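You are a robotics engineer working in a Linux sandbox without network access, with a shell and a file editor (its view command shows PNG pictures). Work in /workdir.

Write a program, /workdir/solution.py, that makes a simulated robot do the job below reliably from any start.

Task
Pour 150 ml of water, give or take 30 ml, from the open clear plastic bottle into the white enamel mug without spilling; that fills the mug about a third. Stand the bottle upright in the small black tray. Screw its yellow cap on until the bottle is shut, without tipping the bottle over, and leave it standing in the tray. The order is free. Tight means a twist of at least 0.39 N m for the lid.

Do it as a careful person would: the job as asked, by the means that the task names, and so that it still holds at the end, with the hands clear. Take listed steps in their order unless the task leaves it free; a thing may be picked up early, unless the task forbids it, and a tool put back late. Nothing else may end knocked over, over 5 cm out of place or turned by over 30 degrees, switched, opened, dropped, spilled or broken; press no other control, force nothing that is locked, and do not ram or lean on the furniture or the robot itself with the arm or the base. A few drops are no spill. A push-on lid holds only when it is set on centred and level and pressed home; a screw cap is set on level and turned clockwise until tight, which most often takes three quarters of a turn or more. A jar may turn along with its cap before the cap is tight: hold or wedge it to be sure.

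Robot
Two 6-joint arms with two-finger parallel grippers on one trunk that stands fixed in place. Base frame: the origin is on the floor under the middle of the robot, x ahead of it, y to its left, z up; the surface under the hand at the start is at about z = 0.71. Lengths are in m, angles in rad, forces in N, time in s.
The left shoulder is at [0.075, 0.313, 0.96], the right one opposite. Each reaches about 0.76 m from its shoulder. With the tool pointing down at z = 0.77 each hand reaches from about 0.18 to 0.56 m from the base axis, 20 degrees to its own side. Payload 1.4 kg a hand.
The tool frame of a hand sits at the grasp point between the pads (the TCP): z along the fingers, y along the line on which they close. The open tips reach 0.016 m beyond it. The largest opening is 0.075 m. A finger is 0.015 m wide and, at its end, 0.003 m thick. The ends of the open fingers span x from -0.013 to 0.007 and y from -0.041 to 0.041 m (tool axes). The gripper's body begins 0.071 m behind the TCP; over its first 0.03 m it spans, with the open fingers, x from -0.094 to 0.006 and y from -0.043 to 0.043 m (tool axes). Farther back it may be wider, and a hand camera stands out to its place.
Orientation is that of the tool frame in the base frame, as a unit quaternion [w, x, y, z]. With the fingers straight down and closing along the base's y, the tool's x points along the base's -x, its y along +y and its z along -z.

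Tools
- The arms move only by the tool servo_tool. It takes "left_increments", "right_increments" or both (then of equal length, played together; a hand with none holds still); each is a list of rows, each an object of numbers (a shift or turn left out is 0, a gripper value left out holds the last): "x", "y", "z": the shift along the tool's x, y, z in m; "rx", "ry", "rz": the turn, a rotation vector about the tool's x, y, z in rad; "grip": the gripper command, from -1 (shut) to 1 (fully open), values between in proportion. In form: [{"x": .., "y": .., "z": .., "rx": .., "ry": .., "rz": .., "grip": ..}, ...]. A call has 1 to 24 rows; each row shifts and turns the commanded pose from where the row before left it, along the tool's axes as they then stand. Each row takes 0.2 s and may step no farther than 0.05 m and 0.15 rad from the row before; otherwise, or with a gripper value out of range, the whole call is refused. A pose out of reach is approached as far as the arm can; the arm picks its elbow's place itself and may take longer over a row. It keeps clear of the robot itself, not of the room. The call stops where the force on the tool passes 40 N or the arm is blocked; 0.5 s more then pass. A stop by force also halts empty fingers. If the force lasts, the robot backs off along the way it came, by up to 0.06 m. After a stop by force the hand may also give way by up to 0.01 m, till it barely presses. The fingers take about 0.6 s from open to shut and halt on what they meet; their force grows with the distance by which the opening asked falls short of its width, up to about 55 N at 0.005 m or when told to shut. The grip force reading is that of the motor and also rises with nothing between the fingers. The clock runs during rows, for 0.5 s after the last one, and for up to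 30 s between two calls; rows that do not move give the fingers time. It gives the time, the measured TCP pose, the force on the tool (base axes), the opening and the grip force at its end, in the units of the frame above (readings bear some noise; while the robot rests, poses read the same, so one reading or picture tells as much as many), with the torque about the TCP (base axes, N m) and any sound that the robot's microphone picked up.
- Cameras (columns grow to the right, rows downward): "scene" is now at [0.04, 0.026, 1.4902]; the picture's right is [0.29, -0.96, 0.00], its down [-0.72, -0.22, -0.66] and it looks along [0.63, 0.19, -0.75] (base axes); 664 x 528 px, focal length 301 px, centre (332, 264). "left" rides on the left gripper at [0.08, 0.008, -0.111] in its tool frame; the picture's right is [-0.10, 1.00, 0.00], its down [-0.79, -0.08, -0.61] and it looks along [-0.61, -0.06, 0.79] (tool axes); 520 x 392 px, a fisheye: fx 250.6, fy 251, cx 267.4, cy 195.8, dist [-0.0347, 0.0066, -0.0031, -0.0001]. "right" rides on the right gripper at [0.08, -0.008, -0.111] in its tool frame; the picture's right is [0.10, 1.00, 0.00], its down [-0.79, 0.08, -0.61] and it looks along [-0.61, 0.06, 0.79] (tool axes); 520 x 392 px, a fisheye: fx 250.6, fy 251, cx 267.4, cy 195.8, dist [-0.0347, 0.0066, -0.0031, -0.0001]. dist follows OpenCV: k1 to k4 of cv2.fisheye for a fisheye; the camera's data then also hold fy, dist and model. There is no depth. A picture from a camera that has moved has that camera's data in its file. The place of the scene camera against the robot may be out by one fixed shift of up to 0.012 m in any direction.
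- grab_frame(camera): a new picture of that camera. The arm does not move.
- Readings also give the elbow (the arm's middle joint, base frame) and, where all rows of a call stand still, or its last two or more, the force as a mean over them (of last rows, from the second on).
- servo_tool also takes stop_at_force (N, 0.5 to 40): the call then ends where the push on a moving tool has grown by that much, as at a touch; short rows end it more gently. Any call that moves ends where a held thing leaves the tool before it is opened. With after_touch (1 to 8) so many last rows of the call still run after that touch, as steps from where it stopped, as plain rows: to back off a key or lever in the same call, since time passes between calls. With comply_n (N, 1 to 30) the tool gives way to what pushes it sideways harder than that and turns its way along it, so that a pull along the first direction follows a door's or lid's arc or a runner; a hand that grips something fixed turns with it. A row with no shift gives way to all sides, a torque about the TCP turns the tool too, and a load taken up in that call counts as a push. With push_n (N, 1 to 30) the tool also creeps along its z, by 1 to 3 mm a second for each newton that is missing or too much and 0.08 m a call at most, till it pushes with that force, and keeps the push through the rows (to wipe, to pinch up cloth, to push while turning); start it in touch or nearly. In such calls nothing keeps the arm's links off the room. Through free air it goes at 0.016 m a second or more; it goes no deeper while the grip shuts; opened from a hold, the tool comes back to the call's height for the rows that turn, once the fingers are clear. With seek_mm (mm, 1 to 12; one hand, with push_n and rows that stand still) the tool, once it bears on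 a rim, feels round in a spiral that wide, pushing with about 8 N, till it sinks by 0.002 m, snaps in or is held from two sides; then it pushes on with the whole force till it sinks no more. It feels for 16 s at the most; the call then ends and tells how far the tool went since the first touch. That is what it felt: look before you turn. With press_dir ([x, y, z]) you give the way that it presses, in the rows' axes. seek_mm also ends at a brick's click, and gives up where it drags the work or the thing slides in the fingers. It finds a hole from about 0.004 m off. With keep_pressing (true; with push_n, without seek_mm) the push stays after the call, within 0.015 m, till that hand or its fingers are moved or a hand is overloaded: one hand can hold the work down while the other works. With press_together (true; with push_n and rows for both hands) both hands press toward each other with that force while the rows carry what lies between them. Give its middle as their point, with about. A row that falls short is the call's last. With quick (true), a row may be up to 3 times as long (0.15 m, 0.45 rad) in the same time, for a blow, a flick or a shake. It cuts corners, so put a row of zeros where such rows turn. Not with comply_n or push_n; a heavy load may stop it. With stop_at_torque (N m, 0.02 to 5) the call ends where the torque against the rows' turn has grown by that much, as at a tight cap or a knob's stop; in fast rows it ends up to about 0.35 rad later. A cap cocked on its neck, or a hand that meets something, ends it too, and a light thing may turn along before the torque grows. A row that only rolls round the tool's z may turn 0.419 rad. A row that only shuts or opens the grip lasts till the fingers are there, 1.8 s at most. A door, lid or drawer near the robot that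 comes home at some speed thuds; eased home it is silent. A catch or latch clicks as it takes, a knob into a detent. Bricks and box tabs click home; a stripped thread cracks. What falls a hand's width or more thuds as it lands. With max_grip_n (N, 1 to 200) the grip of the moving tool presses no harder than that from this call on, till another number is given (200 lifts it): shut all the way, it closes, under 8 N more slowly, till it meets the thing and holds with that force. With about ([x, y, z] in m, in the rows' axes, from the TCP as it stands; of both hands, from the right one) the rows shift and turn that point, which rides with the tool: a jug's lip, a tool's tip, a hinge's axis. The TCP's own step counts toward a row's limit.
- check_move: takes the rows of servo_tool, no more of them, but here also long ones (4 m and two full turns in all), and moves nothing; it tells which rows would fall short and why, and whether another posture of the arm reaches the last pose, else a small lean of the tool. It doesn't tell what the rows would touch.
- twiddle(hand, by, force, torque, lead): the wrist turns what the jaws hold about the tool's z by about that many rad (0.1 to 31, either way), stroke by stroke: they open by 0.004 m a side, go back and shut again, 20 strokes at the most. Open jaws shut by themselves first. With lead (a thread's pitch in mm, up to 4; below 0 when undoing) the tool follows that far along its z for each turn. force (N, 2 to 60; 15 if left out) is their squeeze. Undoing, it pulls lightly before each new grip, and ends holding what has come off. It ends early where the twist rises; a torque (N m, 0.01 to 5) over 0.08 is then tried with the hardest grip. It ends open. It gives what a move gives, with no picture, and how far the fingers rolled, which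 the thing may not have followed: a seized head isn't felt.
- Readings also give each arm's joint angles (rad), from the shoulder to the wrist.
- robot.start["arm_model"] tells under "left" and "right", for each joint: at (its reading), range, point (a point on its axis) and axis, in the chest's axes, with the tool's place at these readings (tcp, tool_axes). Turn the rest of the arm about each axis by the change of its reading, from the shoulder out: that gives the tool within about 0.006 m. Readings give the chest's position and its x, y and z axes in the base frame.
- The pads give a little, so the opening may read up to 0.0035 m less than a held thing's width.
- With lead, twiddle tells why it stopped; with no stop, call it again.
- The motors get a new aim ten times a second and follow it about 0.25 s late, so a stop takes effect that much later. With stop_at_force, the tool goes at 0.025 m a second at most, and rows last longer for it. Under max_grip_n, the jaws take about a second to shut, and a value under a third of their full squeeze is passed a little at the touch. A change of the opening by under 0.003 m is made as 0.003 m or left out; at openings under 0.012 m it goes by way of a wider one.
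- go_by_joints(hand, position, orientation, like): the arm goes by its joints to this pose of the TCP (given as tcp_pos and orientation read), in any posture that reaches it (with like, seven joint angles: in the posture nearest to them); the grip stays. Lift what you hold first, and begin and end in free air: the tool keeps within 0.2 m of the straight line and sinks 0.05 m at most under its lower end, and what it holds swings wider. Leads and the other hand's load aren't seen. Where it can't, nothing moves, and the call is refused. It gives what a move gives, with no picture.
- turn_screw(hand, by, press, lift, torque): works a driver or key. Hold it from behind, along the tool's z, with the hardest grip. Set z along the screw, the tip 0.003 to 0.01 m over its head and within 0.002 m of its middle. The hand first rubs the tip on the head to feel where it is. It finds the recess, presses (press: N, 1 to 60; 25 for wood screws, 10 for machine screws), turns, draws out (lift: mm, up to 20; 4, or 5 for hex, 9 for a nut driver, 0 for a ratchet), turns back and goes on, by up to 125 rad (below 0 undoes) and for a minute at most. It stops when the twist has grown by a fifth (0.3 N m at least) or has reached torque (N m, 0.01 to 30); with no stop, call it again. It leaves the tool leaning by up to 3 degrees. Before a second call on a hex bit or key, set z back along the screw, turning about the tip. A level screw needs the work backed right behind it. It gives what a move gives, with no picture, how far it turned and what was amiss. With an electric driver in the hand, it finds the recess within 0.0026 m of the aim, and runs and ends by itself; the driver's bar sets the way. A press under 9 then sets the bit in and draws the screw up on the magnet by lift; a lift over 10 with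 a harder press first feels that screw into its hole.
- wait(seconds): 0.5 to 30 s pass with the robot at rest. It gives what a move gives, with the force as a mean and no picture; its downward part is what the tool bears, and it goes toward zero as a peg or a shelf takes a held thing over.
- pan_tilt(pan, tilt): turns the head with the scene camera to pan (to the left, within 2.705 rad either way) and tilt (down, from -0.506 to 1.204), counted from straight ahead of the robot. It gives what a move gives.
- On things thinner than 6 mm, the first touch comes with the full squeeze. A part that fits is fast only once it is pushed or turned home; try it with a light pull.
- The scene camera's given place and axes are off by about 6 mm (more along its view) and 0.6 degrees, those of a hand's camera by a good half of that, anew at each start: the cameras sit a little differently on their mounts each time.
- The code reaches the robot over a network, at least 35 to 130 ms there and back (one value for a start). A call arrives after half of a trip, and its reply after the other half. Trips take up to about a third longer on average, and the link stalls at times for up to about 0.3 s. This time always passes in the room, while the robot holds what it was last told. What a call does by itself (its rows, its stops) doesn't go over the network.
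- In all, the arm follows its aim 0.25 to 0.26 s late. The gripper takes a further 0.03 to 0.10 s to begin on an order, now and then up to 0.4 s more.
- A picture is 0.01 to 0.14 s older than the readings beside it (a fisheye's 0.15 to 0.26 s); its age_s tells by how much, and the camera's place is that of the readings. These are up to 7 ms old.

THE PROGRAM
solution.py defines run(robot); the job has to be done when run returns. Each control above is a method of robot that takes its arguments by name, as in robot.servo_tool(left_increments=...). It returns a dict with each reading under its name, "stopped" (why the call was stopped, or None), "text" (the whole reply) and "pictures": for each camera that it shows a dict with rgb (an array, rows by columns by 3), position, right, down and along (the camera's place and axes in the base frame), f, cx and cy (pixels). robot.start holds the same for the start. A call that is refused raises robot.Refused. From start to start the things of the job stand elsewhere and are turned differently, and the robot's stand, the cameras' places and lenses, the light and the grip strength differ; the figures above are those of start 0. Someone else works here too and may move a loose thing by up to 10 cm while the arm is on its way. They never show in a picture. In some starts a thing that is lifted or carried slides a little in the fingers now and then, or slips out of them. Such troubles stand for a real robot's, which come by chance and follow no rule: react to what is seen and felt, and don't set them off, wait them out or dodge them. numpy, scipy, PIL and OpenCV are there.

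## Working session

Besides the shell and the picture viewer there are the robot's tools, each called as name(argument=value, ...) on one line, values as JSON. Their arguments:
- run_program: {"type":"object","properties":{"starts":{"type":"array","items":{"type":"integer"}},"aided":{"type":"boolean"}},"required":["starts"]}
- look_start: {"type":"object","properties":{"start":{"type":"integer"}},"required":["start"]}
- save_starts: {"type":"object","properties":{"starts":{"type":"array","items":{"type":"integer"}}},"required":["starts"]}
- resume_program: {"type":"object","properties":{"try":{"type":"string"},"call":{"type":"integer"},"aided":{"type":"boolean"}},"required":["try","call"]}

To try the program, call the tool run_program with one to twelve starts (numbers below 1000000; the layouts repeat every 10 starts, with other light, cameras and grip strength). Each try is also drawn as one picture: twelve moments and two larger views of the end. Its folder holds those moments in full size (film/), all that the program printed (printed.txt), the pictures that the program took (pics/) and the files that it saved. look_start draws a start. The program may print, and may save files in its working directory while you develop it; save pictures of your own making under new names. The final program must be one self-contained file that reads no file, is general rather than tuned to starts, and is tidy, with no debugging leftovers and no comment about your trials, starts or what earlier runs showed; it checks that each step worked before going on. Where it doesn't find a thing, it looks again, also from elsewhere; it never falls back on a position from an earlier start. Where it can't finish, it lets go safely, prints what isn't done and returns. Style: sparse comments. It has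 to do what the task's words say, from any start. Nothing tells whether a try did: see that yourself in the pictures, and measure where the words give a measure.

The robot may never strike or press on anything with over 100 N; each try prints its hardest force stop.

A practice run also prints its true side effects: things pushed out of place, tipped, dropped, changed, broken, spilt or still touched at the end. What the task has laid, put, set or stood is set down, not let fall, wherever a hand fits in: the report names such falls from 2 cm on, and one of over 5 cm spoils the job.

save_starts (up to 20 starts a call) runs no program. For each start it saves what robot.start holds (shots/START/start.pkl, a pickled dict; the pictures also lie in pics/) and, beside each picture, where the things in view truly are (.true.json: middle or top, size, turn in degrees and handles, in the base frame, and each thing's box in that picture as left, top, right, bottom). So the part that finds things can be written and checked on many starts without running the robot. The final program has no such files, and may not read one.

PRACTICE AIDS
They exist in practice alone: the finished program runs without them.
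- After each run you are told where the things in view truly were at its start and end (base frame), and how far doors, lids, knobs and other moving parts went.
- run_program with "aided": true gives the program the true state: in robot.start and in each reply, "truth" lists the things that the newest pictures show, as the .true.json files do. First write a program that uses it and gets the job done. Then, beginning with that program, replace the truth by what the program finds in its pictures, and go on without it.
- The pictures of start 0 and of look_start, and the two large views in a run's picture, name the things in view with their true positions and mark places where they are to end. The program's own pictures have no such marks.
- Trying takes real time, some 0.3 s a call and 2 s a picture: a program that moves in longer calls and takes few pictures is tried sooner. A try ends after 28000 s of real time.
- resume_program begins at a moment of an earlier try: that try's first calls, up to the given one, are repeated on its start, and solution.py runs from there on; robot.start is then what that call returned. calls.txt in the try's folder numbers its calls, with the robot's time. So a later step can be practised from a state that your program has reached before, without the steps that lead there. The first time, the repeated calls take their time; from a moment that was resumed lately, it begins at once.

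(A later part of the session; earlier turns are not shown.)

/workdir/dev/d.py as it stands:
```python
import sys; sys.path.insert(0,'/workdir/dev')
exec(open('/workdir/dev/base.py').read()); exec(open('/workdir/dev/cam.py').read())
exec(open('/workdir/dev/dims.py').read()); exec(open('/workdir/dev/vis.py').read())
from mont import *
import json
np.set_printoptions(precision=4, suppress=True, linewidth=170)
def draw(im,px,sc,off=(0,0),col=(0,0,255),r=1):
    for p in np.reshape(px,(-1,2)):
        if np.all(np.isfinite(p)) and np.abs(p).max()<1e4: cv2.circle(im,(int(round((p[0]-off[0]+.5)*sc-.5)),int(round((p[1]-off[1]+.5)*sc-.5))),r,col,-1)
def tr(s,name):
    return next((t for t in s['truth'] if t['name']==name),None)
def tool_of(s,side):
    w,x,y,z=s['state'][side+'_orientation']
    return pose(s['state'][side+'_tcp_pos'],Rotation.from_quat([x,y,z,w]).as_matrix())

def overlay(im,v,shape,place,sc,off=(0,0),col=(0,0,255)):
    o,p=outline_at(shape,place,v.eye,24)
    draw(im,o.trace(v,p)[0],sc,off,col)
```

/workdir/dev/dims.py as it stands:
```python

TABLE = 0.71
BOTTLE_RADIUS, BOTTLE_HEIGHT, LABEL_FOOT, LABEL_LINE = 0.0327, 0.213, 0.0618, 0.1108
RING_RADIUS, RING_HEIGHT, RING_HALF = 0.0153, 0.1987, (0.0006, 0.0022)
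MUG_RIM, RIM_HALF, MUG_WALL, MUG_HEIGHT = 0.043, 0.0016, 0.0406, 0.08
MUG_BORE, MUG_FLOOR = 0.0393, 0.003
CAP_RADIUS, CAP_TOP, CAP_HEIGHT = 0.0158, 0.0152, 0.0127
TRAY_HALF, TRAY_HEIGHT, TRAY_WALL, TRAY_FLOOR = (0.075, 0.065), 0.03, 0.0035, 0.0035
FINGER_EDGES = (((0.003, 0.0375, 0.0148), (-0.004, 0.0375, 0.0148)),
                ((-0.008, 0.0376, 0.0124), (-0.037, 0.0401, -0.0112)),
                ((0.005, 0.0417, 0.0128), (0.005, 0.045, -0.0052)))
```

```bash
cd /workdir; cat dev/arm.py dev/room.py
```

```text
STIFFNESS = np.array([70.0, 70.0, 70.0, 11.0, 10.0, 10.0])
FRICTION_LAG = np.array([3.0, 9.0, 7.5, 7.0, 7.0, 5.0]) * 1e-3


def jacobian(base, q):
    frames = chain(base, q)
    axes = np.array([UP] + [f[:3, k] for f, k in zip(frames, (1, 1, 1, 2, 0))])
    points = np.array([base] + [f[:3, 3] for f in frames[:5]])
    return np.c_[np.cross(axes, frames[-1][:3, 3] - points), axes].T


def gap(a, b):
    return np.linalg.norm(a[:3, 3] - b[:3, 3]), np.linalg.norm(turn_vector(a[:3, :3].T @ b[:3, :3]))


class Trouble(Exception):
    pass


class Arm:
    """Commands run ahead of the wanted pose by what the soft joints lose to friction and load."""

    def __init__(self, rig, side):
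        self.rig, self.side, self.inward = rig, side, -1 if side == 'left' else 1
        shoulder = rig.state['arm_model'][side]['point'][0]
        self.base = np.array(rig.state['chest position']) + [shoulder[0], shoulder[1], 0.0]
        self.aim = self.goal = self.tool
        self.lag, self.bias = np.zeros(6), np.zeros(6)
        self.weight, self.load_point, self.held = 0.0, np.zeros(3), None
        picture = rig.state['pictures'][side]
        self.given_mount = self.mount = inverse(self.tool) @ View(picture).place
        self.mount_support = 0.0
        self.check_mount(picture)

    def read(self, name):
        return self.rig.state[self.side + '_' + name]

    @property
    def tool(self):
        w, x, y, z = self.read('orientation')
        return pose(self.read('tcp_pos'), Rotation.from_quat([x, y, z, w]).as_matrix())

    @property
    def opening(self):
        return self.read('gripper_width')

    def check_mount(self, picture):
        """The open fingertips show how the camera really sits on the hand."""
        if self.mount_support < 0.85 and self.opening > 0.074:
            fingers, support = locate(View(picture, self.given_mount), finger_outline, np.eye(4), 0.008, 0.006, tries=1500)
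            note('mount', self.side, fingers[:3, 3] * 1000, support)  #D
            if support.min() > max(self.mount_support, 0.4):
                self.mount, self.mount_support = inverse(fingers) @ self.given_mount, support.min()

    def look(self, at_rest=True):
        if at_rest:
            self.rig.call('wait', seconds=0.5)
        picture = self.rig.call('grab_frame', camera=self.side)['pictures'][self.side]
        self.check_mount(picture)
        return View(picture, self.tool @ self.mount)

    def balls(self):
        return arm_balls(self.base, self.tool, self.opening)

    def joints(self, t):
        return joints_for(self.base, t)[0]

    def bearing(self, p):
        return np.arctan2(p[1] - self.base[1], p[0] - self.base[0])

    def sag(self, q):
        lever = chain(self.base, q)[-1][:3, :3] @ self.load_point
        return jacobian(self.base, q).T @ np.r_[UP, np.cross(lever, UP)] / STIFFNESS

    def strain(self):
        return self.joints(self.aim) - self.joints(self.tool) - self.lag

    def borne(self):
        sag = self.sag(self.joints(self.tool))
        return sag @ self.strain() / (sag @ sag)

    def move(self, *poses, speed=0.2, rate=0.6, weight=None, ramp=6.0, track=True, grip=None):
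        last = self.tool if track else self.goal
        q = self.joints(last)
        if track:
            self.weight = self.borne() if self.weight else 0.0
            self.bias = self.strain() - self.weight * self.sag(q)
        weight = self.weight if weight is None else weight
        path = []
        for t in poses:
            far, turned = gap(last, t)
            count = int(np.ceil(max(far / speed, turned / rate, abs(weight - self.weight) / ramp, 1e-6) / 0.2))
            path += [blend(last, t, (k + 1) / count) for k in range(count)]
            last = t
        rows = []
        for t, load in zip(path, np.linspace(self.weight, weight, len(path) + 1)[1:]):
            step = self.joints(t) - q
            q = q + step
            self.lag = np.clip(self.lag + 5 * step, -FRICTION_LAG, FRICTION_LAG)
            self.bias = self.bias * np.exp(-np.abs(step).max() / 0.3)
            rows += self.rows_to(chain(self.base, q + self.lag + self.bias + load * self.sag(q))[-1])
        self.goal, self.weight = last, weight
        if grip is not None:
            rows[0]['grip'] = grip
        self.play(rows)

    def rows_to(self, t):
        far, turned = gap(self.aim, t)
        count, start, rows = int(max(far / 0.049, turned / 0.149)) + 1, self.aim, []
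        for k in range(count):
            ahead = blend(start, t, (k + 1) / count)
            step = inverse(self.aim) @ ahead
            rows.append(dict(zip(('x', 'y', 'z', 'rx', 'ry', 'rz'), np.r_[step[:3, 3], turn_vector(step[:3, :3])].tolist())))
            self.aim = ahead
        return rows

    def play(self, rows, **options):
        for i in range(0, len(rows), 24):
            stopped = self.rig.call('servo_tool', **{self.side + '_increments': rows[i:i + 24]}, **options)['stopped']
            if stopped:
                q = self.joints(self.tool)
                self.goal, self.bias = self.tool, np.zeros(6)
                self.lag = np.clip(-self.weight * self.sag(q), -FRICTION_LAG, FRICTION_LAG)
                self.aim = chain(self.base, q + self.lag + self.weight * self.sag(q))[-1]
                raise Trouble(f'the {self.side} arm stopped: {stopped}')

    def settle(self, t, within=0.0015, tries=3):
        for _ in range(tries):
            far, turned = gap(self.tool, t)
            if far + 0.05 * turned < within:
                break
            self.move(t, speed=0.05)

    def relax(self, **options):
        self.move(pose(self.tool[:3, 3], self.goal[:3, :3]), weight=0.0, track=False, **options)

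    def grip(self, value, **options):
        self.play([{'grip': value}], **options)


FINGER_BALLS = np.array([
    (0.002, 0.001, 0.012, 0.005), (0.0, 0.004, -0.006, 0.007), (-0.02, 0.004, -0.006, 0.006),
    (-0.004, 0.009, -0.028, 0.01), (-0.03, 0.009, -0.026, 0.01), (-0.052, 0.009, -0.032, 0.008),
    (-0.002, 0.02, -0.051, 0.01), (-0.03, 0.02, -0.051, 0.01), (-0.058, 0.02, -0.051, 0.01), (-0.087, 0.02, -0.051, 0.011)])
PALM_BALLS = np.array([(x, y, -0.067, 0.018) for x in (-0.012, -0.044, -0.076) for y in (-0.03, 0, 0.03)]
                      + [(-0.044, 0, z, 0.033) for z in (-0.105, -0.135, -0.165, -0.19)])
CAMERA_BALLS = np.array([(0.01, 0, -0.125, 0.01), (0.045, 0, -0.122, 0.01), (0.083, 0, -0.119, 0.016)])
SOLIDS = {'bottle': ((0.033, 0.15), (0.025, 0.17), (0.017, 0.213)), 'mug': ((0.045, 0.08), (0.052, 0.07)), 'cap': ((0.016, 0.013),)}


def placed(t, balls):
    return np.c_[apply(t, balls[:, :3]), balls[:, 3]]


def hand_balls(opening):
    finger = FINGER_BALLS + [0, opening / 2, 0, 0]
    return np.r_[finger, finger * [1, -1, 1, 1], PALM_BALLS]


def arm_balls(base, t, opening):
    frames = chain(base, joints_for(base, t)[0])
    motor = placed(frames[2], np.array([(WRIST, 0, 0.055, 0.034), (WRIST, 0, 0.09, 0.034)]))
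    forearm = np.c_[np.linspace(frames[1][:3, 3], frames[2][:3, 3], 7), np.full(7, 0.045)]
    return np.r_[placed(t, np.r_[hand_balls(opening), CAMERA_BALLS]), motor, forearm]


def bottle_balls(place):
    heights = np.linspace(0.02, 0.2, 8)
    return placed(place, np.c_[np.outer(heights, UP), np.interp(heights, [0.14, 0.19], [0.035, 0.017])])


def gap_between(a, b):
    return np.min(np.linalg.norm(a[:, None, :3] - b[:, :3], axis=-1) - a[:, 3:] - b[:, 3])


def gap_to(balls, name, place):
    p = apply(inverse(place), balls[:, :3])
    if name == 'tray':
        beyond = [np.c_[np.abs(p[:, :2]) - TRAY_HALF, p[:, 2] - TRAY_HEIGHT]]
    else:
        beyond = [np.c_[np.hypot(p[:, 0], p[:, 1]) - radius, p[:, 2] - top] for radius, top in SOLIDS[name]]
    return min(np.min(np.linalg.norm(np.maximum(d, 0), axis=1) + np.minimum(d.max(1), 0) - balls[:, 3]) for d in beyond)


def sight_gap(eye, points, balls):
    """How wide the lines of sight from eye to points pass by the balls."""
    lines, centres = points - eye, balls[:, :3] - eye
    along = np.clip(lines @ centres.T / (lines ** 2).sum(-1, keepdims=True), 0, 1)
    return np.min(np.linalg.norm(along[..., None] * lines[..., None, :] - centres, axis=-1) - balls[:, 3], axis=(-1, -2))


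GRIP_ON_BOTTLE = pose([0.004, 0, 0.108], tool_axes(0, 12 * DEG))
LIP_RADIUS, CARRY_HEIGHT, CAP_OPENING = 0.0125, 0.10, 0.045


def grip_on_cap(pitch):
    axes = tool_axes(0, pitch)
    return pose(0.0025 * UP - axes @ [0.007, 0, 0.016], axes)


def headed(place, yaw):
    y = unit(np.cross(place[:3, 2], heading(yaw)))
    return pose(place[:3, 3], np.array([np.cross(y, place[:3, 2]), y, place[:3, 2]]).T)


def yaw_of(t):
    return np.arctan2(-t[0, 1], t[1, 1])


def pouring(mug, yaw, side, tilt):
    """The bottle's pose at this tilt, with its lip over the mug from well before any water comes."""
    toward = heading(yaw + side * np.pi / 2)
    axes = turn(tilt * np.cross(UP, toward)) @ turn(yaw * UP)
    short = 0.012 + 0.105 * max(0.0, np.sin(50 * DEG) - np.sin(tilt))
    height = max(MUG_HEIGHT + 0.07, CARRY_HEIGHT + BOTTLE_HEIGHT * np.cos(tilt) + 0.02 * np.sin(tilt))
    return pose(mug + height * UP - short * toward - axes @ [0, side * LIP_RADIUS, BOTTLE_HEIGHT], axes)


class Planner:
    """Chooses poses by their ease: the least room (m) left to things, to the arm's limits and to its strength."""

    def __init__(self):
        self.things = {}

    def room(self, balls, skip=(), floor=TABLE, others=None):
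        gaps = [gap_to(balls, name, place) for name, place in self.things.items() if name not in skip]
        body = balls[2 * len(FINGER_BALLS):]
        gaps.append(np.min(body[:, 2] - body[:, 3]) - floor)
        return min(gaps + ([] if others is None else [gap_between(balls, others) - 0.01]))

    def ease(self, arm, poses, opening=0.075, weight=0.0, **surroundings):
        least = 0.03
        for t in poses:
            q, margin = joints_for(arm.base, t)
            least = min(least, 2 * margin - 0.01)
            if least < -0.02:
                break
            droop = weight and weight * np.linalg.norm(jacobian(arm.base, q)[:3] @ arm.sag(q))
            least = min(least, 2.5 * (0.056 - droop), self.room(arm_balls(arm.base, t, opening), **surroundings))
        return least

    def bottle_grip(self, arm, bottle, weight, offsets=np.linspace(-0.7, 0.7, 15)):
        plans = []
        for offset in offsets:
            yaw = arm.bearing(bottle[:3, 3]) + offset
            grip = pose(bottle[:3, 3], turn(yaw * UP)) @ GRIP_ON_BOTTLE
            way = [shifted(grip, up * UP - back * heading(yaw)) for back, up in ((0, 0), (0.045, 0), (0.08, 0.01), (0.16, 0.06))]
            ease = min(self.ease(arm, way, skip=('bottle',)), self.ease(arm, [shifted(grip, 0.05 * UP)], weight=weight, skip=('bottle',)))
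            plans.append((ease - 0.005 * abs(offset), yaw))
        return max(plans)

    def pour(self, arm, weight):
        mug, plans = self.things['mug'][:3, 3], []
        for offset in np.linspace(-0.2, 1.0, 13):
            yaw = arm.bearing(mug) - arm.inward * offset
            way = [pouring(mug, yaw, arm.inward, tilt * DEG) @ GRIP_ON_BOTTLE for tilt in (0, 40, 70, 85, 97)]
            plans.append((self.ease(arm, way, 0.06, weight, skip=('bottle',)) - 0.004 * abs(offset - 0.5), yaw))
        return max(plans)

    def cap_grip(self, arm, skip=()):
        cap, neck, plans = self.things['cap'][:3, 3], self.things['tray'][:3, 3] + 0.23 * UP, []
        for pitch in np.arange(37, 59, 3) * DEG:
            turning = pose(neck, turn((arm.bearing(neck) + 0.35) * UP)) @ grip_on_cap(pitch)
            reach = 2 * joints_for(arm.base, turning)[1]
            for offset in np.linspace(-1.0, 1.0, 21):
                yaw = arm.bearing(cap) + offset
                grip = pose(cap, turn(yaw * UP)) @ grip_on_cap(pitch)
                ease = self.ease(arm, [grip @ pose([0, 0, -back]) for back in (0, 0.04, 0.08, 0.12)], CAP_OPENING, skip=('cap', *skip))
                plans.append((min(ease, reach) - 0.004 * abs(offset) - 0.02 * abs(pitch - 52 * DEG), yaw, pitch))
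        return max(plans)

    def screwing(self, holder, capper):
        bottle, plans = self.things['bottle'], []
        for offset in np.linspace(-0.6, 0.6, 9):
            ease, hold_yaw = self.bottle_grip(holder, bottle, 0, [offset])
            others = arm_balls(holder.base, pose(bottle[:3, 3], turn(hold_yaw * UP)) @ GRIP_ON_BOTTLE, 0.06)
            others = others[np.hypot(*(others[:, :2] - bottle[:2, 3]).T) > 0.06]
            for middle, stroke in grid(np.linspace(-0.6, 0.6, 9), [40 * DEG, 60 * DEG]):
                yaws = capper.bearing(bottle[:3, 3]) + middle - spaced(stroke / 2, 3)
                way = [pose(bottle[:3, 3] + 0.215 * UP, turn(yaw * UP)) @ inverse(capper.held) for yaw in yaws]
                both = min(ease, self.ease(capper, way, CAP_OPENING, skip=('bottle',), others=others))
                plans.append((both - 0.004 * (abs(offset) + abs(middle)) + 0.02 * stroke, hold_yaw, yaws[0], stroke))
        return max(plans)

    def viewpoint(self, arm, points, others, screens, slope, skip=()):
        """A pose from which the hand's camera sees all points, looking down on the first at about this slope."""
        random, count = np.random.default_rng(1), 20000
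        bearing = arm.bearing(points[0])
        away, down = bearing + random.uniform(-0.6, 0.6, count), slope + random.uniform(-0.15, 0.15, count)
        distance = random.uniform(0.24, 0.5, count)
        eyes = points[0] + distance[:, None] * (np.outer(np.sin(down), UP) - np.cos(down)[:, None] * heading(away))
        angles = random.uniform([bearing - 1.0, 0.0, -1.9], [bearing + 1.0, 1.4, 1.9], (count, 3))
        axes = Rotation.from_euler('ZYX', angles).as_matrix() @ LEVEL_TOOL
        lens = arm.mount[:3, 3]
        local = (points - eyes[:, None]) @ axes + lens
        rays = unit(local - lens) @ arm.mount[:3, :3]
        good = np.flatnonzero(((rays[..., 2] > 0.68) & (rays[..., 1] > -0.57) & (rays[..., 1] < 0.15)).all(1))
        good = good[sight_gap(lens, local[good], hand_balls(0.075)) > 0.006]
        merits = -0.1 * distance - 0.04 * np.abs(down - slope) + 0.02 * rays[..., 2].min(1)
        best = (-np.inf, arm.tool)
        for k in good[np.argsort(-merits[good])]:
            if merits[k] + 0.03 < best[0]:
                break
            t = pose(eyes[k] - axes[k] @ lens, axes[k])
            if joints_for(arm.base, t)[1] > 0.008:
                ease = min(self.ease(arm, [t], floor=TABLE + 0.15, skip=skip), self.ease(arm, [t], others=others, skip=skip) * 2 - 0.03,
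                           3 * sight_gap(eyes[k], points, screens))
                best = max(best, (merits[k] + ease, t), key=lambda plan: plan[0])
        return best[1]

    def route(self, arm, t, opening, **surroundings):
        """Tool poses along the freest of some ways that rise at the start and sink at the end."""
        start, end = arm.joints(arm.tool), arm.joints(t)
        ends = min(self.ease(arm, [arm.tool, t], opening, **surroundings), 0.025)
        best = (-np.inf, [t])
        for lifts in sorted(grid(*[np.arange(4) * 0.17] * 2).tolist(), key=sum):
            raised = [np.clip(q + lift * np.array([0, -1, 0, 1, 0, 0]), JOINT_LOW + 0.06, JOINT_HIGH - 0.06) for q, lift in zip((start, end), lifts)]
            knots = [start, *raised, end]
            legs = [[chain(arm.base, q)[-1] for q in np.linspace(a, b, int(np.abs(b - a).max() / 0.07) + 2)[1:]] for a, b in zip(knots, knots[1:])]
            ease = self.ease(arm, sum(legs, []), opening, **surroundings)
            if gap(legs[1][0], legs[1][-1])[0] > 0.1:
                ease = min(ease, self.ease(arm, legs[1], opening, floor=TABLE + 0.16, **surroundings))
            best = max(best, (ease, sum(legs, [])), key=lambda plan: plan[0])
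            if ease > ends - 0.003:
                break
        return best[1]
```

```bash
cd /workdir; cat dev/job.py; cat dev/dbg.py
```

```text
WANTED_ML, TIGHT = 150.0, 0.5
BOTTLE_GRIP, CAP_GRIP = 30, 40
FULL_WEIGHT = 4.8
ML_PER_DEGREE = ((50, 64, 68, 72, 76, 80, 84, 92, 98), (2.0, 3.0, 4.5, 7.5, 13.0, 19.0, 23.0, 20.0, 10.0))


class Job(Planner):
    def __init__(self, robot):
        super().__init__()
        self.robot, self.state = robot, dict(robot.start)
        self.arms = Arm(self, 'left'), Arm(self, 'right')
        self.holder = self.capper = None
        self.gauge, self.volume, self.bottle_weight = None, 0.0, FULL_WEIGHT

    def call(self, name, **arguments):
        reply = getattr(self.robot, name)(**arguments)
        self.state.update(reply)
        return reply

    def other(self, arm):
        return self.arms[arm is self.arms[0]]

    def obstacles(self, arm):
        other = self.other(arm)
        return np.r_[other.balls(), bottle_balls(other.tool @ other.held)] if other is self.holder else other.balls()

    def travel(self, arm, t, grip=None):
        skip = ('bottle',) * bool(self.holder) + ('cap',) * bool(self.capper)
        arm.move(*self.route(arm, t, arm.opening, skip=skip, others=self.obstacles(arm)), speed=0.24, rate=0.72, grip=grip)

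    def park(self, arm):
        home = pose([0.33, -0.4 * arm.inward, 1.02], tool_axes(0, 50 * DEG))
        if gap(arm.tool, home)[0] > 0.03:
            self.travel(arm, home, grip=None if arm is self.capper else 1)

    def survey(self, *names):
        """Finds things with the head's camera, and with the hands' cameras if it can't."""
        missing = list(names)
        for arm in self.arms:
            if arm is not self.holder:
                self.park(arm)
        for view in self.overviews():
            for name in list(missing):
                alike = [(apply(self.things[n], height * UP), radius) for n, height, radius in (('bottle', RING_HEIGHT, 0.025), ('mug', 0.04, 0.04))
                         if name == 'cap' and n in self.things and n not in missing]
                place = scan(view, name, alike)
                if place is not None:
                    self.things[name] = place
                    missing.remove(name)
            if not missing:
                break
        else:
            raise Trouble('cannot find the ' + ' or the '.join(missing))
        if 'bottle' in names and 'tray' in self.things and self.in_tray(self.things['bottle'], -0.01):
            self.things['bottle'] = shifted(self.things['bottle'], TRAY_FLOOR * UP)

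    def overviews(self):
        for pan, tilt in ((0.05, 0.9), (-0.1, 1.0)):
            self.call('pan_tilt', pan=pan, tilt=tilt)
            yield View(self.call('grab_frame', camera='scene')['pictures']['scene'])
        for spread in (0.45, 0.0, 0.85):
            for arm in self.arms:
                if arm is not self.holder:
                    yaw = arm.inward * spread
                    self.travel(arm, pose(arm.base + 0.44 * heading(yaw) + 0.06 * UP, tool_axes(yaw, 62 * DEG)))
                    yield arm.look()
                    self.park(arm)

    def in_tray(self, bottle, margin):
        return (np.abs(apply(inverse(self.things['tray']), bottle[:3, 3])[:2]) < np.array(TRAY_HALF) - BOTTLE_RADIUS - margin).all()

    def see(self, arm, name, guess, spread, lean):
        place = find(arm.look(), name, guess, spread, lean)
        if place is None:
            raise Trouble(f'the {arm.side} camera does not see the {name} where it should be')
        return place

    def rebase(self, name, place):
        """A hand's own sighting of one thing also corrects where the others are for that hand."""
        shift = place[:3, 3] - self.things[name][:3, 3]
        self.things = {n: shifted(t, shift * [1, 1, 0]) for n, t in self.things.items()}

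    def grip_bottle(self, arm, yaw):
        def stand_off(back, up):
            return shifted(headed(bottle, yaw) @ GRIP_ON_BOTTLE, up * UP - back * heading(yaw))

        bottle = self.things['bottle']
        self.travel(arm, stand_off(0.16, 0.06), grip=1)
        bottle = self.see(arm, 'bottle', bottle, 0.04, 0.05)
        self.rebase('bottle', bottle)
        try:
            arm.move(stand_off(0.075, 0.01), speed=0.12)
            bottle = self.see(arm, 'bottle', bottle, 0.015, 0.02)
            arm.move(stand_off(0.045, 0), speed=0.06)
            arm.settle(arm.goal)
            arm.move(stand_off(0, 0), speed=0.05)
            self.close_on_bottle(arm, bottle, yaw)
        except Trouble:
            self.withdraw(arm)
            raise

    def close_on_bottle(self, arm, bottle, yaw):
        for _ in range(2):
            bottle = headed(self.see(arm, 'label', bottle, 0.01, 0.03), yaw)
            far, turned = gap(arm.tool, bottle @ GRIP_ON_BOTTLE)
            if far < 0.003 and turned < 0.04:
                break
            arm.settle(bottle @ GRIP_ON_BOTTLE)
        arm.grip(-1, max_grip_n=BOTTLE_GRIP)
        tell(arm, 'gripped')  #D
        if not 0.053 < arm.opening < 0.068:
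            raise Trouble('the fingers did not close on the bottle')
        arm.held = inverse(arm.tool) @ bottle
        arm.held[1, 3] -= apply(arm.held, 0.108 * UP)[1]
        arm.load_point = apply(arm.held, 0.075 * UP)
        self.holder, self.things['bottle'] = arm, bottle

    def withdraw(self, arm):
        """Opens the hand and draws it straight back."""
        arm.relax()
        arm.grip(1)
        arm.held, arm.load_point = None, np.zeros(3)
        self.holder, self.capper = (None if a is arm else a for a in (self.holder, self.capper))
        back = -heading(yaw_of(arm.tool))
        arm.move(shifted(arm.tool, 0.06 * back + 0.005 * UP), speed=0.08)
        arm.move(shifted(arm.goal, 0.05 * back + 0.05 * UP))

    def lift_bottle(self):
        arm = self.holder
        arm.move(arm.tool, weight=0.85 * self.bottle_weight)
        inward = -heading(arm.bearing(arm.goal[:3, 3]))
        arm.move(shifted(arm.goal, 0.06 * UP), shifted(arm.goal, (CARRY_HEIGHT + 0.02) * UP + 0.02 * inward),
                 shifted(arm.goal, CARRY_HEIGHT * UP + 0.03 * inward), speed=0.12, track=False)
        self.bottle_weight = arm.borne()
        tell(arm, 'lifted')  #D
        if arm.opening < 0.05:
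            raise Trouble('the bottle has left the fingers')

    def carry(self, *places, **options):
        arm = self.holder
        arm.move(*[place @ inverse(arm.held) for place in places], **options)

    def carry_upright(self, foot, yaw):
        arm = self.holder
        now = arm.tool @ arm.held
        here = pose(now[:3, 3], turn(yaw_of(now) * UP))
        rise = max(0.0, foot[2] - now[2, 3])
        self.carry(*[shifted(here, rise * UP)] * (rise > 0.03), pose(foot, turn(yaw * UP)), speed=0.12, rate=0.5)

    def stand_bottle(self):
        """Sets the held bottle down in the tray, guided by the other hand's camera, and keeps hold of it."""
        arm, watcher = self.holder, self.other(self.holder)
        tray = self.things['tray']
        yaw = self.bottle_grip(arm, shifted(tray, TRAY_FLOOR * UP), self.bottle_weight)[1]
        self.park(watcher)
        self.carry_upright(tray[:3, 3] + CARRY_HEIGHT * UP, yaw)
        points = np.r_[[tray[:3, 3]], apply(tray, circle(0.09, 0.02, 4)), [tray[:3, 3] + 0.3 * UP]]
        self.travel(watcher, self.viewpoint(watcher, points, self.obstacles(watcher), arm.balls()[2 * len(FINGER_BALLS):], 42 * DEG, ('bottle',)))
        skew, spread = np.zeros(3), 0.04
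        for height in (0.055, 0.015, 0.015, 0.015):
            view = watcher.look()
            felt = arm.tool @ arm.held
            tray = find(view, 'tray', tray, spread, [0.04, 0.04, 0.15])
            bottle = find(view, 'bottle', shifted(felt, skew), spread, 0.08)
            if tray is None or bottle is None:
                raise Trouble('cannot see both the tray and the bottle over it')
            skew, spread = bottle[:3, 3] - felt[:3, 3], 0.015
            offset = apply(inverse(tray), bottle[:3, 3]) - TRAY_FLOOR * UP
            tell(arm, 'over tray', offset * 1000, skew * 1000)  #D
            if np.abs(offset[:2]).max() < 0.012 and offset[2] < 0.025:
                break
            goal = apply(tray, (TRAY_FLOOR + height) * UP) - skew
            self.carry(pose(goal * [1, 1, 0] + max(goal[2], felt[2, 3] - 0.03) * UP, turn(yaw * UP)), pose(goal, turn(yaw * UP)), speed=0.06)
        self.things['tray'] = shifted(tray, -skew * [1, 1, 0])
        if np.abs(offset[:2]).max() > 0.022:
            raise Trouble('the bottle is not over the middle of the tray')
        self.set_down(offset[2])
        self.park(watcher)

    def set_down(self, drop):
        arm = self.holder
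        arm.move(shifted(arm.tool, -drop * UP), speed=0.02)
        for _ in range(2):
            arm.relax(ramp=2.0)
        tell(arm, 'down')  #D
        self.things['bottle'] = pose((arm.tool @ arm.held)[:3, 3] * [1, 1, 0] + (TABLE + TRAY_FLOOR) * UP)

    def take_bottle(self, arm):
        if self.holder is not arm:
            if self.holder:
                self.put_bottle_away()
            self.survey('tray', 'bottle', 'mug')
            self.grip_bottle(arm, self.bottle_grip(arm, self.things['bottle'], self.bottle_weight)[1])
        if not arm.weight:
            self.lift_bottle()

    def put_bottle_away(self):
        if self.holder.weight:
            self.stand_bottle()
        self.withdraw(self.holder)

    def fill_mug(self):
        if not self.holder:
            self.survey('tray', 'bottle', 'mug')
        grips = {arm: 0.03 if arm is self.holder else self.bottle_grip(arm, self.things['bottle'], self.bottle_weight)[0] for arm in self.arms}
        pours = {arm: self.pour(arm, self.bottle_weight)[0] for arm in self.arms}
        note('plans', [(a.side, round(grips[a], 3), round(pours[a], 3)) for a in self.arms])  #D
        arm = max(self.arms, key=lambda a: max(min(grips[a], pours[a]), pours[a] - 0.012))
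        if grips[arm] < min(0.008, grips[self.other(arm)]):
            self.take_bottle(self.other(arm))
        self.take_bottle(arm)
        self.pour_water(arm, self.other(arm))

    def pour_water(self, arm, watcher):
        mug, side = self.things['mug'], arm.inward
        yaw = self.pour(arm, self.bottle_weight)[1]
        self.park(watcher)
        self.carry_upright(pouring(mug[:3, 3], yaw, side, 0)[:3, 3], yaw)
        bottles = [pouring(mug[:3, 3], yaw, side, tilt * DEG) for tilt in (0, 40, 85)]
        hands = [arm_balls(arm.base, b @ inverse(arm.held), 0.06) for b in bottles]
        points = np.r_[[apply(mug, 0.06 * UP)], apply(mug, circle(0.05, MUG_HEIGHT, 4)), [mug[:3, 3]], [apply(b, RING_HEIGHT * UP) for b in bottles[1:]]]
        others = np.concatenate(hands + [bottle_balls(b) for b in bottles])
        self.travel(watcher, self.viewpoint(watcher, points, others, np.concatenate(hands[1:]), 50 * DEG, ('bottle',)))
        mug = self.see(watcher, 'mug', mug, 0.04, 0.06)
        self.skew, self.tilt = np.zeros(3), 0.0

        def tilt_to(tilt, **options):
            tilts = np.linspace(self.tilt, tilt, int(abs(tilt - self.tilt) / 8) + 2)[1:]
            self.tilt = tilt
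            self.carry(*[pouring(mug[:3, 3] - self.skew, yaw, side, t * DEG) for t in tilts], **options)

        def watch(spread, at_rest=True):
            view, felt = watcher.look(at_rest), arm.tool @ arm.held
            ring = find(view, 'ring', shifted(felt, self.skew), spread, 0.06)
            if ring is not None:
                self.skew += (apply(ring, RING_HEIGHT * UP) - apply(felt, RING_HEIGHT * UP) - self.skew) * (1.0 if at_rest else 0.3)
            still = find(view, 'mug', mug, 0.008, 0.02)
            if still is None or gap(still, headed(mug, yaw_of(still)))[0] > 0.012:
                raise Trouble('the mug is no longer where it was')
            poured(arm, view, still, ring, self, side)  #D
            return view, still, ring is not None

        try:
            for tilt, spread in ((40, 0.035), (50, 0.015)):
                tilt_to(tilt, speed=0.1, rate=0.4)
                view, still, seen = watch(spread)
            if not seen:
                raise Trouble('cannot see the mouth of the bottle')
            self.gauge = self.gauge or Gauge(view, still)
            step = 12.0
            while True:
                tilt_to(self.tilt + min(5.0, step / np.interp(self.tilt, *ML_PER_DEGREE)), speed=0.05, rate=0.3)
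                last, self.volume = self.volume, self.gauge.read(*watch(0.008, False)[:2])
                rise = np.clip(self.volume - last, 0, 15)
                note('      volume', round(self.volume), 'step', round(step, 1))  #D
                if self.volume + 1.2 * rise >= WANTED_ML or self.tilt > 100:
                    break
                step = np.clip(0.2 * (WANTED_ML + 10 - self.volume) - 0.5 * rise, 2.0, 12.0)
        finally:
            tilt_to(max(self.tilt - 12, 0), speed=0.1, rate=0.5)
        self.volume = self.gauge.read(*watch(0.01)[:2])
        note('final volume', self.volume)  #D
        tilt_to(0, speed=0.12, rate=0.4)
        self.bottle_weight = arm.borne()

    def fetch_cap(self):
        if self.holder:
            self.park(self.other(self.holder))
            self.carry_upright(self.holder.base * [1, 1, 0] + 0.42 * heading(0.2 * self.holder.inward) + (TABLE + 0.13) * UP, 0.2 * self.holder.inward)
            self.things['bottle'] = self.holder.tool @ self.holder.held
            self.survey('tray', 'mug', 'cap')
        else:
            self.survey('tray', 'bottle', 'mug', 'cap')
        standing, self.things['bottle'] = self.things['bottle'], shifted(self.things['tray'], TRAY_FLOOR * UP)
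        plans = [(self.cap_grip(arm, ('bottle',) * aside)[0] - aside * (0.002 if self.holder is self.other(arm) else 0.008), k, aside)
                 for k, arm in enumerate(self.arms) for aside in (False, True)]
        note('cap plans', [(round(p[0], 3), *p[1:]) for p in plans])  #D
        _, k, aside = max(plans)
        arm, self.things['bottle'] = self.arms[k], standing
        if aside and not (self.holder is self.other(arm) and self.holder.weight):
            self.take_bottle(self.other(arm))
            return self.fetch_cap()
        if self.holder and not aside:
            self.put_bottle_away()
            self.survey('tray', 'bottle', 'mug', 'cap')
        self.grip_cap(arm, *self.cap_grip(arm, ('bottle',) * aside)[1:])

    def grip_cap(self, arm, yaw, pitch):
        def stand_off(back):
            return pose(cap[:3, 3], turn(yaw * UP)) @ grip_on_cap(pitch) @ pose([0, 0, -back])

        cap = self.things['cap']
        self.travel(arm, shifted(stand_off(0.12), 0.02 * UP), grip=CAP_OPENING / 0.0375 - 1)
        cap = self.see(arm, 'cap', cap, 0.035, 0.04)
        self.rebase('cap', cap)
        try:
            arm.move(stand_off(0.04), speed=0.1)
            cap = self.see(arm, 'cap', pose(cap[:3, 3]), 0.012, 0.04)
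            arm.move(stand_off(0.02), speed=0.05)
            arm.settle(arm.goal)
            arm.move(stand_off(0), speed=0.03)
            for _ in range(2):
                cap = self.see(arm, 'cap', pose(cap[:3, 3]), 0.008, 0.04)
                if gap(arm.tool, stand_off(0))[0] < 0.002:
                    break
                arm.settle(stand_off(0), tries=2)
            arm.grip(-1, max_grip_n=CAP_GRIP)
            tell(arm, 'cap gripped')  #D
            arm.move(arm.tool @ pose([0, 0, -0.12]), speed=0.1)
            if not 0.026 < arm.opening < 0.035:
                raise Trouble('the fingers did not get the cap')
        except Trouble:
            arm.grip(CAP_OPENING / 0.0375 - 1)
            arm.move(stand_off(0.12), speed=0.1)
            raise
        arm.held, self.capper = inverse(grip_on_cap(pitch)), arm
        self.measure_cap(arm, arm.look(), 0.008, 0.08)
        self.park(arm)

    def measure_cap(self, arm, view, spread, lean):
        cap = find(view, 'cap', arm.tool @ arm.held, spread, lean)
        if cap is not None:
            arm.held = inverse(arm.tool) @ headed(cap, yaw_of(arm.tool))

    def close_bottle(self):
        if not self.capper:
            self.fetch_cap()
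        capper, holder = self.capper, self.other(self.capper)
        if self.holder:
            self.put_bottle_away()
        self.survey('tray', 'bottle', 'mug')
        _, hold_yaw, yaw, stroke = self.screwing(holder, capper)
        note('screwing', _, hold_yaw / DEG, yaw / DEG, stroke / DEG)  #D
        self.grip_bottle(holder, hold_yaw)
        bottle = self.seat_cap(capper, yaw)
        self.tighten(capper, bottle, yaw, stroke)
        self.withdraw(capper)
        self.park(capper)
        self.withdraw(holder)
        self.park(holder)

    def seat_cap(self, arm, yaw):
        """Sets the cap on the neck and turns it until it sinks into the thread."""
        def over(height, turned=0.0):
            return shifted(headed(bottle, yaw + turned) @ pose(height * UP), trim) @ inverse(arm.held)

        def miss():
            view = arm.look()
            self.measure_cap(arm, view, 0.002, 0.015)
            cap = arm.tool @ arm.held
            ring = find(view, 'ring', bottle, 0.008, 0.01)
            if ring is None:
                raise Trouble('cannot see the neck under the cap')
            offset = apply(ring, RING_HEIGHT * UP) - cap[:3, 3]
            up = offset @ bottle[:3, 2]
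            seated(arm, offset - up * bottle[:3, 2], RING_HEIGHT - up, yaw)  #D
            return offset - up * bottle[:3, 2], RING_HEIGHT - up

        bottle, trim = self.things['bottle'], np.zeros(3)
        self.travel(arm, shifted(over(0.255), -0.11 * heading(yaw)))
        view = arm.look()
        self.measure_cap(arm, view, 0.008, 0.08)
        bottle = find(view, 'bottle', bottle, 0.035, 0.05)
        if bottle is None:
            raise Trouble('cannot see the bottle to cap it')
        arm.move(over(0.24), speed=0.08)
        offset, height = miss()
        bottle = shifted(bottle, offset - (height - 0.24) * UP + (arm.tool @ arm.held)[:3, 3] - (over(0.24) @ arm.held)[:3, 3])
        for nudge in (0, 0.002, -0.002, 0, 0.004, -0.004):
            for _ in range(4):
                arm.bias = np.zeros(6)
                arm.move(over(0.232, 0.25), speed=0.06, track=False)
                arm.move(over(0.218), speed=0.03, rate=0.4, track=False)
                offset, height = miss()
                offset = offset + nudge * heading(yaw)
                trim = trim + offset * (0.5 if np.linalg.norm(offset) < 0.001 else 0.9) - 0.7 * (height - 0.218) * UP
                if np.linalg.norm(offset) < 0.0013:
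                    break
            arm.move(over(0.211, -0.05), speed=0.02, track=False, weight=-2.5)
            for turned in (0.35, 0.65):
                arm.move(over(0.209, -turned), rate=0.4, track=False)
                if miss()[1] < BOTTLE_HEIGHT - 0.0035:
                    return shifted(bottle, trim)
            arm.move(over(0.232, -turned), speed=0.04, weight=0.0, track=False)
        raise Trouble('the cap does not find the thread')

    def tighten(self, arm, bottle, yaw, stroke):
        axis, turned, total, running = bottle[:3, 2], yaw - yaw_of(arm.goal), 0.0, []
        while total < 4 * np.pi:
            twist = arm.read('wrist_torque')[2]
            excess = twist - np.median(running) if len(running) > 2 else 0.0
            screwed(arm, self.other(arm), total, twist, excess)  #D
            if excess > TIGHT:
                return
            if excess < 0.1 and turned > 0.1:
                running.append(twist)
            step = 0.175 if excess < 0.12 else 0.06
            if turned + step > stroke + (0.02 if excess < 0.12 else 0.2):
                self.regrip_cap(arm, axis, turned)
                turned = 0.0
            arm.move(turned_about(arm.goal, (arm.goal @ arm.held)[:3, 3], -step * axis), rate=0.45, track=False)
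            turned, total = turned + step, total + step
        raise Trouble('the cap does not get tight')

    def regrip_cap(self, arm, axis, turned):
        arm.move(arm.tool, weight=0.0, track=False)
        centre, end = (arm.tool @ arm.held)[:3, 3], arm.tool
        arm.grip(CAP_OPENING / 0.0375 - 1)
        arm.move(*[turned_about(end, centre, a * axis) for a in np.linspace(0, turned, 8)[1:]], rate=0.7)
        arm.settle(arm.goal)
        arm.grip(-1, max_grip_n=CAP_GRIP)
        arm.move(arm.tool, weight=-1.0, track=False)


def run(robot):
    job = Job(robot)
    try:  #D
        job.fill_mug()
        job.close_bottle()
    finally:  #D
        dump(job)  #D


import pickle, traceback
np.set_printoptions(precision=2, suppress=True, linewidth=200)
DBG = dict(shots=[], truth={}, job=None, calls=0)
NAMES = dict(bottle='water bottle', label='water bottle', ring='water bottle', mug='enamel mug', cap='lid', tray='small tray')
_call = Job.call

def dbg_call(self, name, **a):
    DBG['job'] = self
    r = _call(self, name, **a)
    DBG['calls'] += 1
    if r.get('stopped') or r.get('sound'): note('!!', name, r.get('stopped'), r.get('sound'))
    if name == 'grab_frame':
        for t in r.get('truth') or []: DBG['truth'][t['name']] = t
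        side = a['camera']
        DBG['shots'].append(dict(tag='', camera=side, pic=r['pictures'][side], truth=r.get('truth'), fits=[], call=DBG['calls'],
                                 state={k: v for k, v in self.state.items() if k not in ('pictures', 'truth', 'text', 'arm_model')}))
    return r
Job.call = dbg_call

def note(*a):
    j = DBG['job']
    print(f"[{j.state['time_s']:.0f}s c{DBG['calls']} p{len(DBG['shots']) - 1}]" if j else '', *a)

def true_of(name):
    return next((t for t in DBG['shots'][-1]['truth'] or [] if t['name'] == NAMES[name]), None)

def keep(view, name, place, guess=None):
    s = DBG['shots'][-1]; s['place'] = view.place; s['fits'].append((name, place, guess)); s['tag'] += name + ' '

def found(view, name, place, support, guess, strayed):
    keep(view, name, place, guess)
    p = SHAPES[name][1] * UP
    note(' ', name, apply(place, p) * 1000, 'moved', (apply(place, p) - apply(guess, p)) * 1000, 'sup', support, f'stray {strayed.max():.1f}')

def scanned(view, name, place, score, support):
    keep(view, name, place)
    t = true_of(name)
    note('  scan', name, place[:2, 3] * 1000, f'score {score:.2f}', support, t and 'err', t and (place[:2, 3] - t['centre'][:2]) * 1000)

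def gauged(view, profile, heights, level, contrast):
    DBG['shots'][-1]['gauge'] = (profile, heights, level, contrast)
    note(f'    level {level * 1000:.1f} contrast {contrast:.3f}')

def tell(arm, tag, *more):
    t = DBG['truth'].get('water bottle')
    note(tag, arm.side, arm.tool[:3, 3] * 1000, 'err', (arm.tool[:3, 3] - arm.goal[:3, 3]) * 1000, f'W {arm.borne():.2f} lead {gap(arm.aim, arm.tool)[0] * 1000:.0f} w {arm.opening}', *more)

def poured(arm, view, mug, ring, job, side):
    b, m = true_of('bottle'), true_of('mug')
    felt = arm.tool @ arm.held
    lip = apply(felt, [0, side * LIP_RADIUS, BOTTLE_HEIGHT]) + job.skew - mug[:3, 3]
    true = ''
    if b and m:
        ax = unit(felt[:3, 2] * [1, 1, 0]); t = b['tilt'] * DEG
        true = (np.array(b['centre']) + .1065 * (ax * np.sin(t) + UP * np.cos(t)) + LIP_RADIUS * (ax * np.cos(t) - UP * np.sin(t)) - (np.array(m['centre'][:2] + [TABLE]) - .0153 * heading(m['yaw'] * DEG))) * 1000
    note(f'tilt {job.tilt:.1f} read {np.arccos(felt[2, 2]) / DEG:.1f} true {b and b["tilt"]} lip', lip * 1000, 'true', true, 'skew', job.skew * 1000, f'W {arm.borne():.2f} lead {gap(arm.aim, arm.tool)[0] * 1000:.0f}')

def seated(arm, offset, height, yaw):
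    b, c = true_of('bottle'), true_of('cap')
    F = np.array([heading(yaw), heading(yaw + np.pi / 2)])
    note('seat', F @ offset * 1000, f'h {height * 1000:.1f} z {arm.tool[2, 3] * 1000:.1f}', b and c and ('true', F @ (np.array(b['centre']) - c['centre']) * 1000, round((c['centre'][2] - b['centre'][2] + .1) * 1000), c['tilt'], b['tilt']))

def screwed(arm, holder, total, twist, excess):
    note(f'screw {total / DEG:.0f} T {twist} ex {excess:.2f} hold {holder.read("wrist_torque")[2]} w {arm.opening} z {arm.tool[2, 3] * 1000:.1f}')

def dump(job):
    pickle.dump(DBG['shots'], open('shots.pkl', 'wb'))
```

```bash
cd /workdir; ls runs runs/016* ; cat runs/016*/printed.txt | head -40; cat dev/v.py
```

```text
runs:
002_start0
003_start0
004_start0
005_start0
006_start10
006_start6
007_start0
008_start0
009_start0
010_start0
011_start0
012_start0
013_start0
014_start0
015_start0
016_start0

runs/016_start0:
calls.txt
film
film.png
pics
printed.txt
shots.pkl
solution.py
 mount left [-5.17  0.37  6.64] [0.95 1.   1.   1.  ]
 mount right [1.69 2.31 2.9 ] [1.   0.98 0.24 0.33]
[8s c4 p0]   scan tray [486.52 -70.07] score 0.35 [0.47 1.   1.   1.  ] err [-2.48 -0.07]
[8s c4 p0]   scan bottle [535.43 192.67] score 0.29 [0.51 0.04 0.5 ] err [-3.57 -0.33]
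[8s c4 p0]   scan mug [623.73 -73.33] score 0.48 [0.65 0.54 0.93] err [-0.27 14.67]
[11s c6 p1]   scan bottle [535.22 194.36] score 0.28 [0.53 0.05 0.52] err [-3.78  1.36]
[17s c9 p2]   scan bottle [536.48 188.4 ] score 0.34 [0.78 0.11 0.46] err [-2.52 -4.6 ]
[17s c9 p2] plans [('left', np.float64(0.028), np.float64(0.019)), ('right', np.float64(-0.004), np.float64(0.02))]
[22s c12 p3]   scan tray [486.52 -70.06] score 0.33 [0.45 0.96 1.   0.99] err [-2.48 -0.06]
[22s c12 p3]   scan bottle [535.77 192.64] score 0.28 [0.5  0.04 0.5 ] err [-3.23 -0.36]
[22s c12 p3]   scan mug [623.7  -73.17] score 0.50 [0.67 0.56 0.9 ] err [-0.3  14.83]
[26s c14 p4]   scan bottle [535.03 194.33] score 0.27 [0.52 0.05 0.51] err [-3.97  1.33]
[31s c17 p5]   scan bottle [537.5  188.68] score 0.34 [0.77 0.11 0.51] err [-1.5  -4.32]
[40s c21 p6]   bottle [543.51 190.15 831.63] moved [ 6.01  1.47 -8.37] sup [0.35 0.5  0.99] stray 0.2
[43s c24 p7]   bottle [544.23 191.57 833.6 ] moved [0.72 1.42 1.97] sup [0.39 0.41 0.16] stray 0.1
Traceback (most recent call last):
  File "solution.py", line 1201, in run
    job.fill_mug()
    ~~~~~~~~~~~~^^
  File "solution.py", line 994, in fill_mug
    self.take_bottle(arm)
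    ~~~~~~~~~~~~~~~~^^^^^
  File "solution.py", line 976, in take_bottle
    self.grip_bottle(arm, self.bottle_grip(arm, self.things['bottle'], self.bottle_weight)[1])
    ~~~~~~~~~~~~~~~~^^^^^^^^^^^^^^^^^^^^^^^^^^^^^^^^^^^^^^^^^^^^^^^^^^^^^^^^^^^^^^^^^^^^^^^^^^
  File "solution.py", line 876, in grip_bottle
    bottle = self.see(arm, 'bottle', bottle, 0.015, 0.02)
  File "solution.py", line 858, in see
    raise Trouble(f'the {arm.side} camera does not see the {name} where it should be')
<run_path>.Trouble: the left camera does not see the bottle where it should be
exec(open('dev/d.py').read()); exec(open('dev/find.py').read())
# v.py RUN[:START] "[idx]" cols size [name|full] [raw]
S=load(sys.argv[1]); cols=int(sys.argv[3]); size=int(sys.argv[4]); only=sys.argv[5] if len(sys.argv)>5 else None; raw=len(sys.argv)>6
ims=[]
for i in eval(sys.argv[2]):
    s=S[i]; v=View(s['pic'],s.get('place')); fits=[f for f in s['fits'] if only in (None,'full',f[0])]
    if fits and only!='full':
        px=np.concatenate([o.trace(v,p)[0] for o,p in (outline_at(SHAPES[f[0]][0],f[1],v.eye,24) for f in fits)])
        lo,hi=px.min(0),px.max(0); h=max(hi-lo)*.6+10; c=(lo+hi)/2; off=np.maximum(c-h,0).astype(int); crop=(*off,*(off+int(2*h))); sc=size/int(2*h)
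    else: off=(0,0); crop=None; sc=size/v.rgb.shape[1]
    im=bgr(s,sc,crop,f"{i} {s['camera']} {s['tag']}")
    if not raw:
        for f in fits: overlay(im,v,SHAPES[f[0]][0],f[1],sc,off)
    ims.append(im)
mont(ims,cols)
```

```bash
cd /workdir; cat dev/d.py; python3 dev/v.py 016 "[0,2,6,7]" 2 640 bottle raw
```

```text
import sys; sys.path.insert(0,'/workdir/dev')
exec(open('/workdir/dev/base.py').read()); exec(open('/workdir/dev/cam.py').read())
exec(open('/workdir/dev/dims.py').read()); exec(open('/workdir/dev/vis.py').read())
from mont import *
import json
np.set_printoptions(precision=4, suppress=True, linewidth=170)
def draw(im,px,sc,off=(0,0),col=(0,0,255),r=1):
    for p in np.reshape(px,(-1,2)):
        if np.all(np.isfinite(p)) and np.abs(p).max()<1e4: cv2.circle(im,(int(round((p[0]-off[0]+.5)*sc-.5)),int(round((p[1]-off[1]+.5)*sc-.5))),r,col,-1)
def tr(s,name):
    return next((t for t in s['truth'] if t['name']==name),None)
def tool_of(s,side):
    w,x,y,z=s['state'][side+'_orientation']
    return pose(s['state'][side+'_tcp_pos'],Rotation.from_quat([x,y,z,w]).as_matrix())

def overlay(im,v,shape,place,sc,off=(0,0),col=(0,0,255)):
    o,p=outline_at(shape,place,v.eye,24)
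    draw(im,o.trace(v,p)[0],sc,off,col)
```

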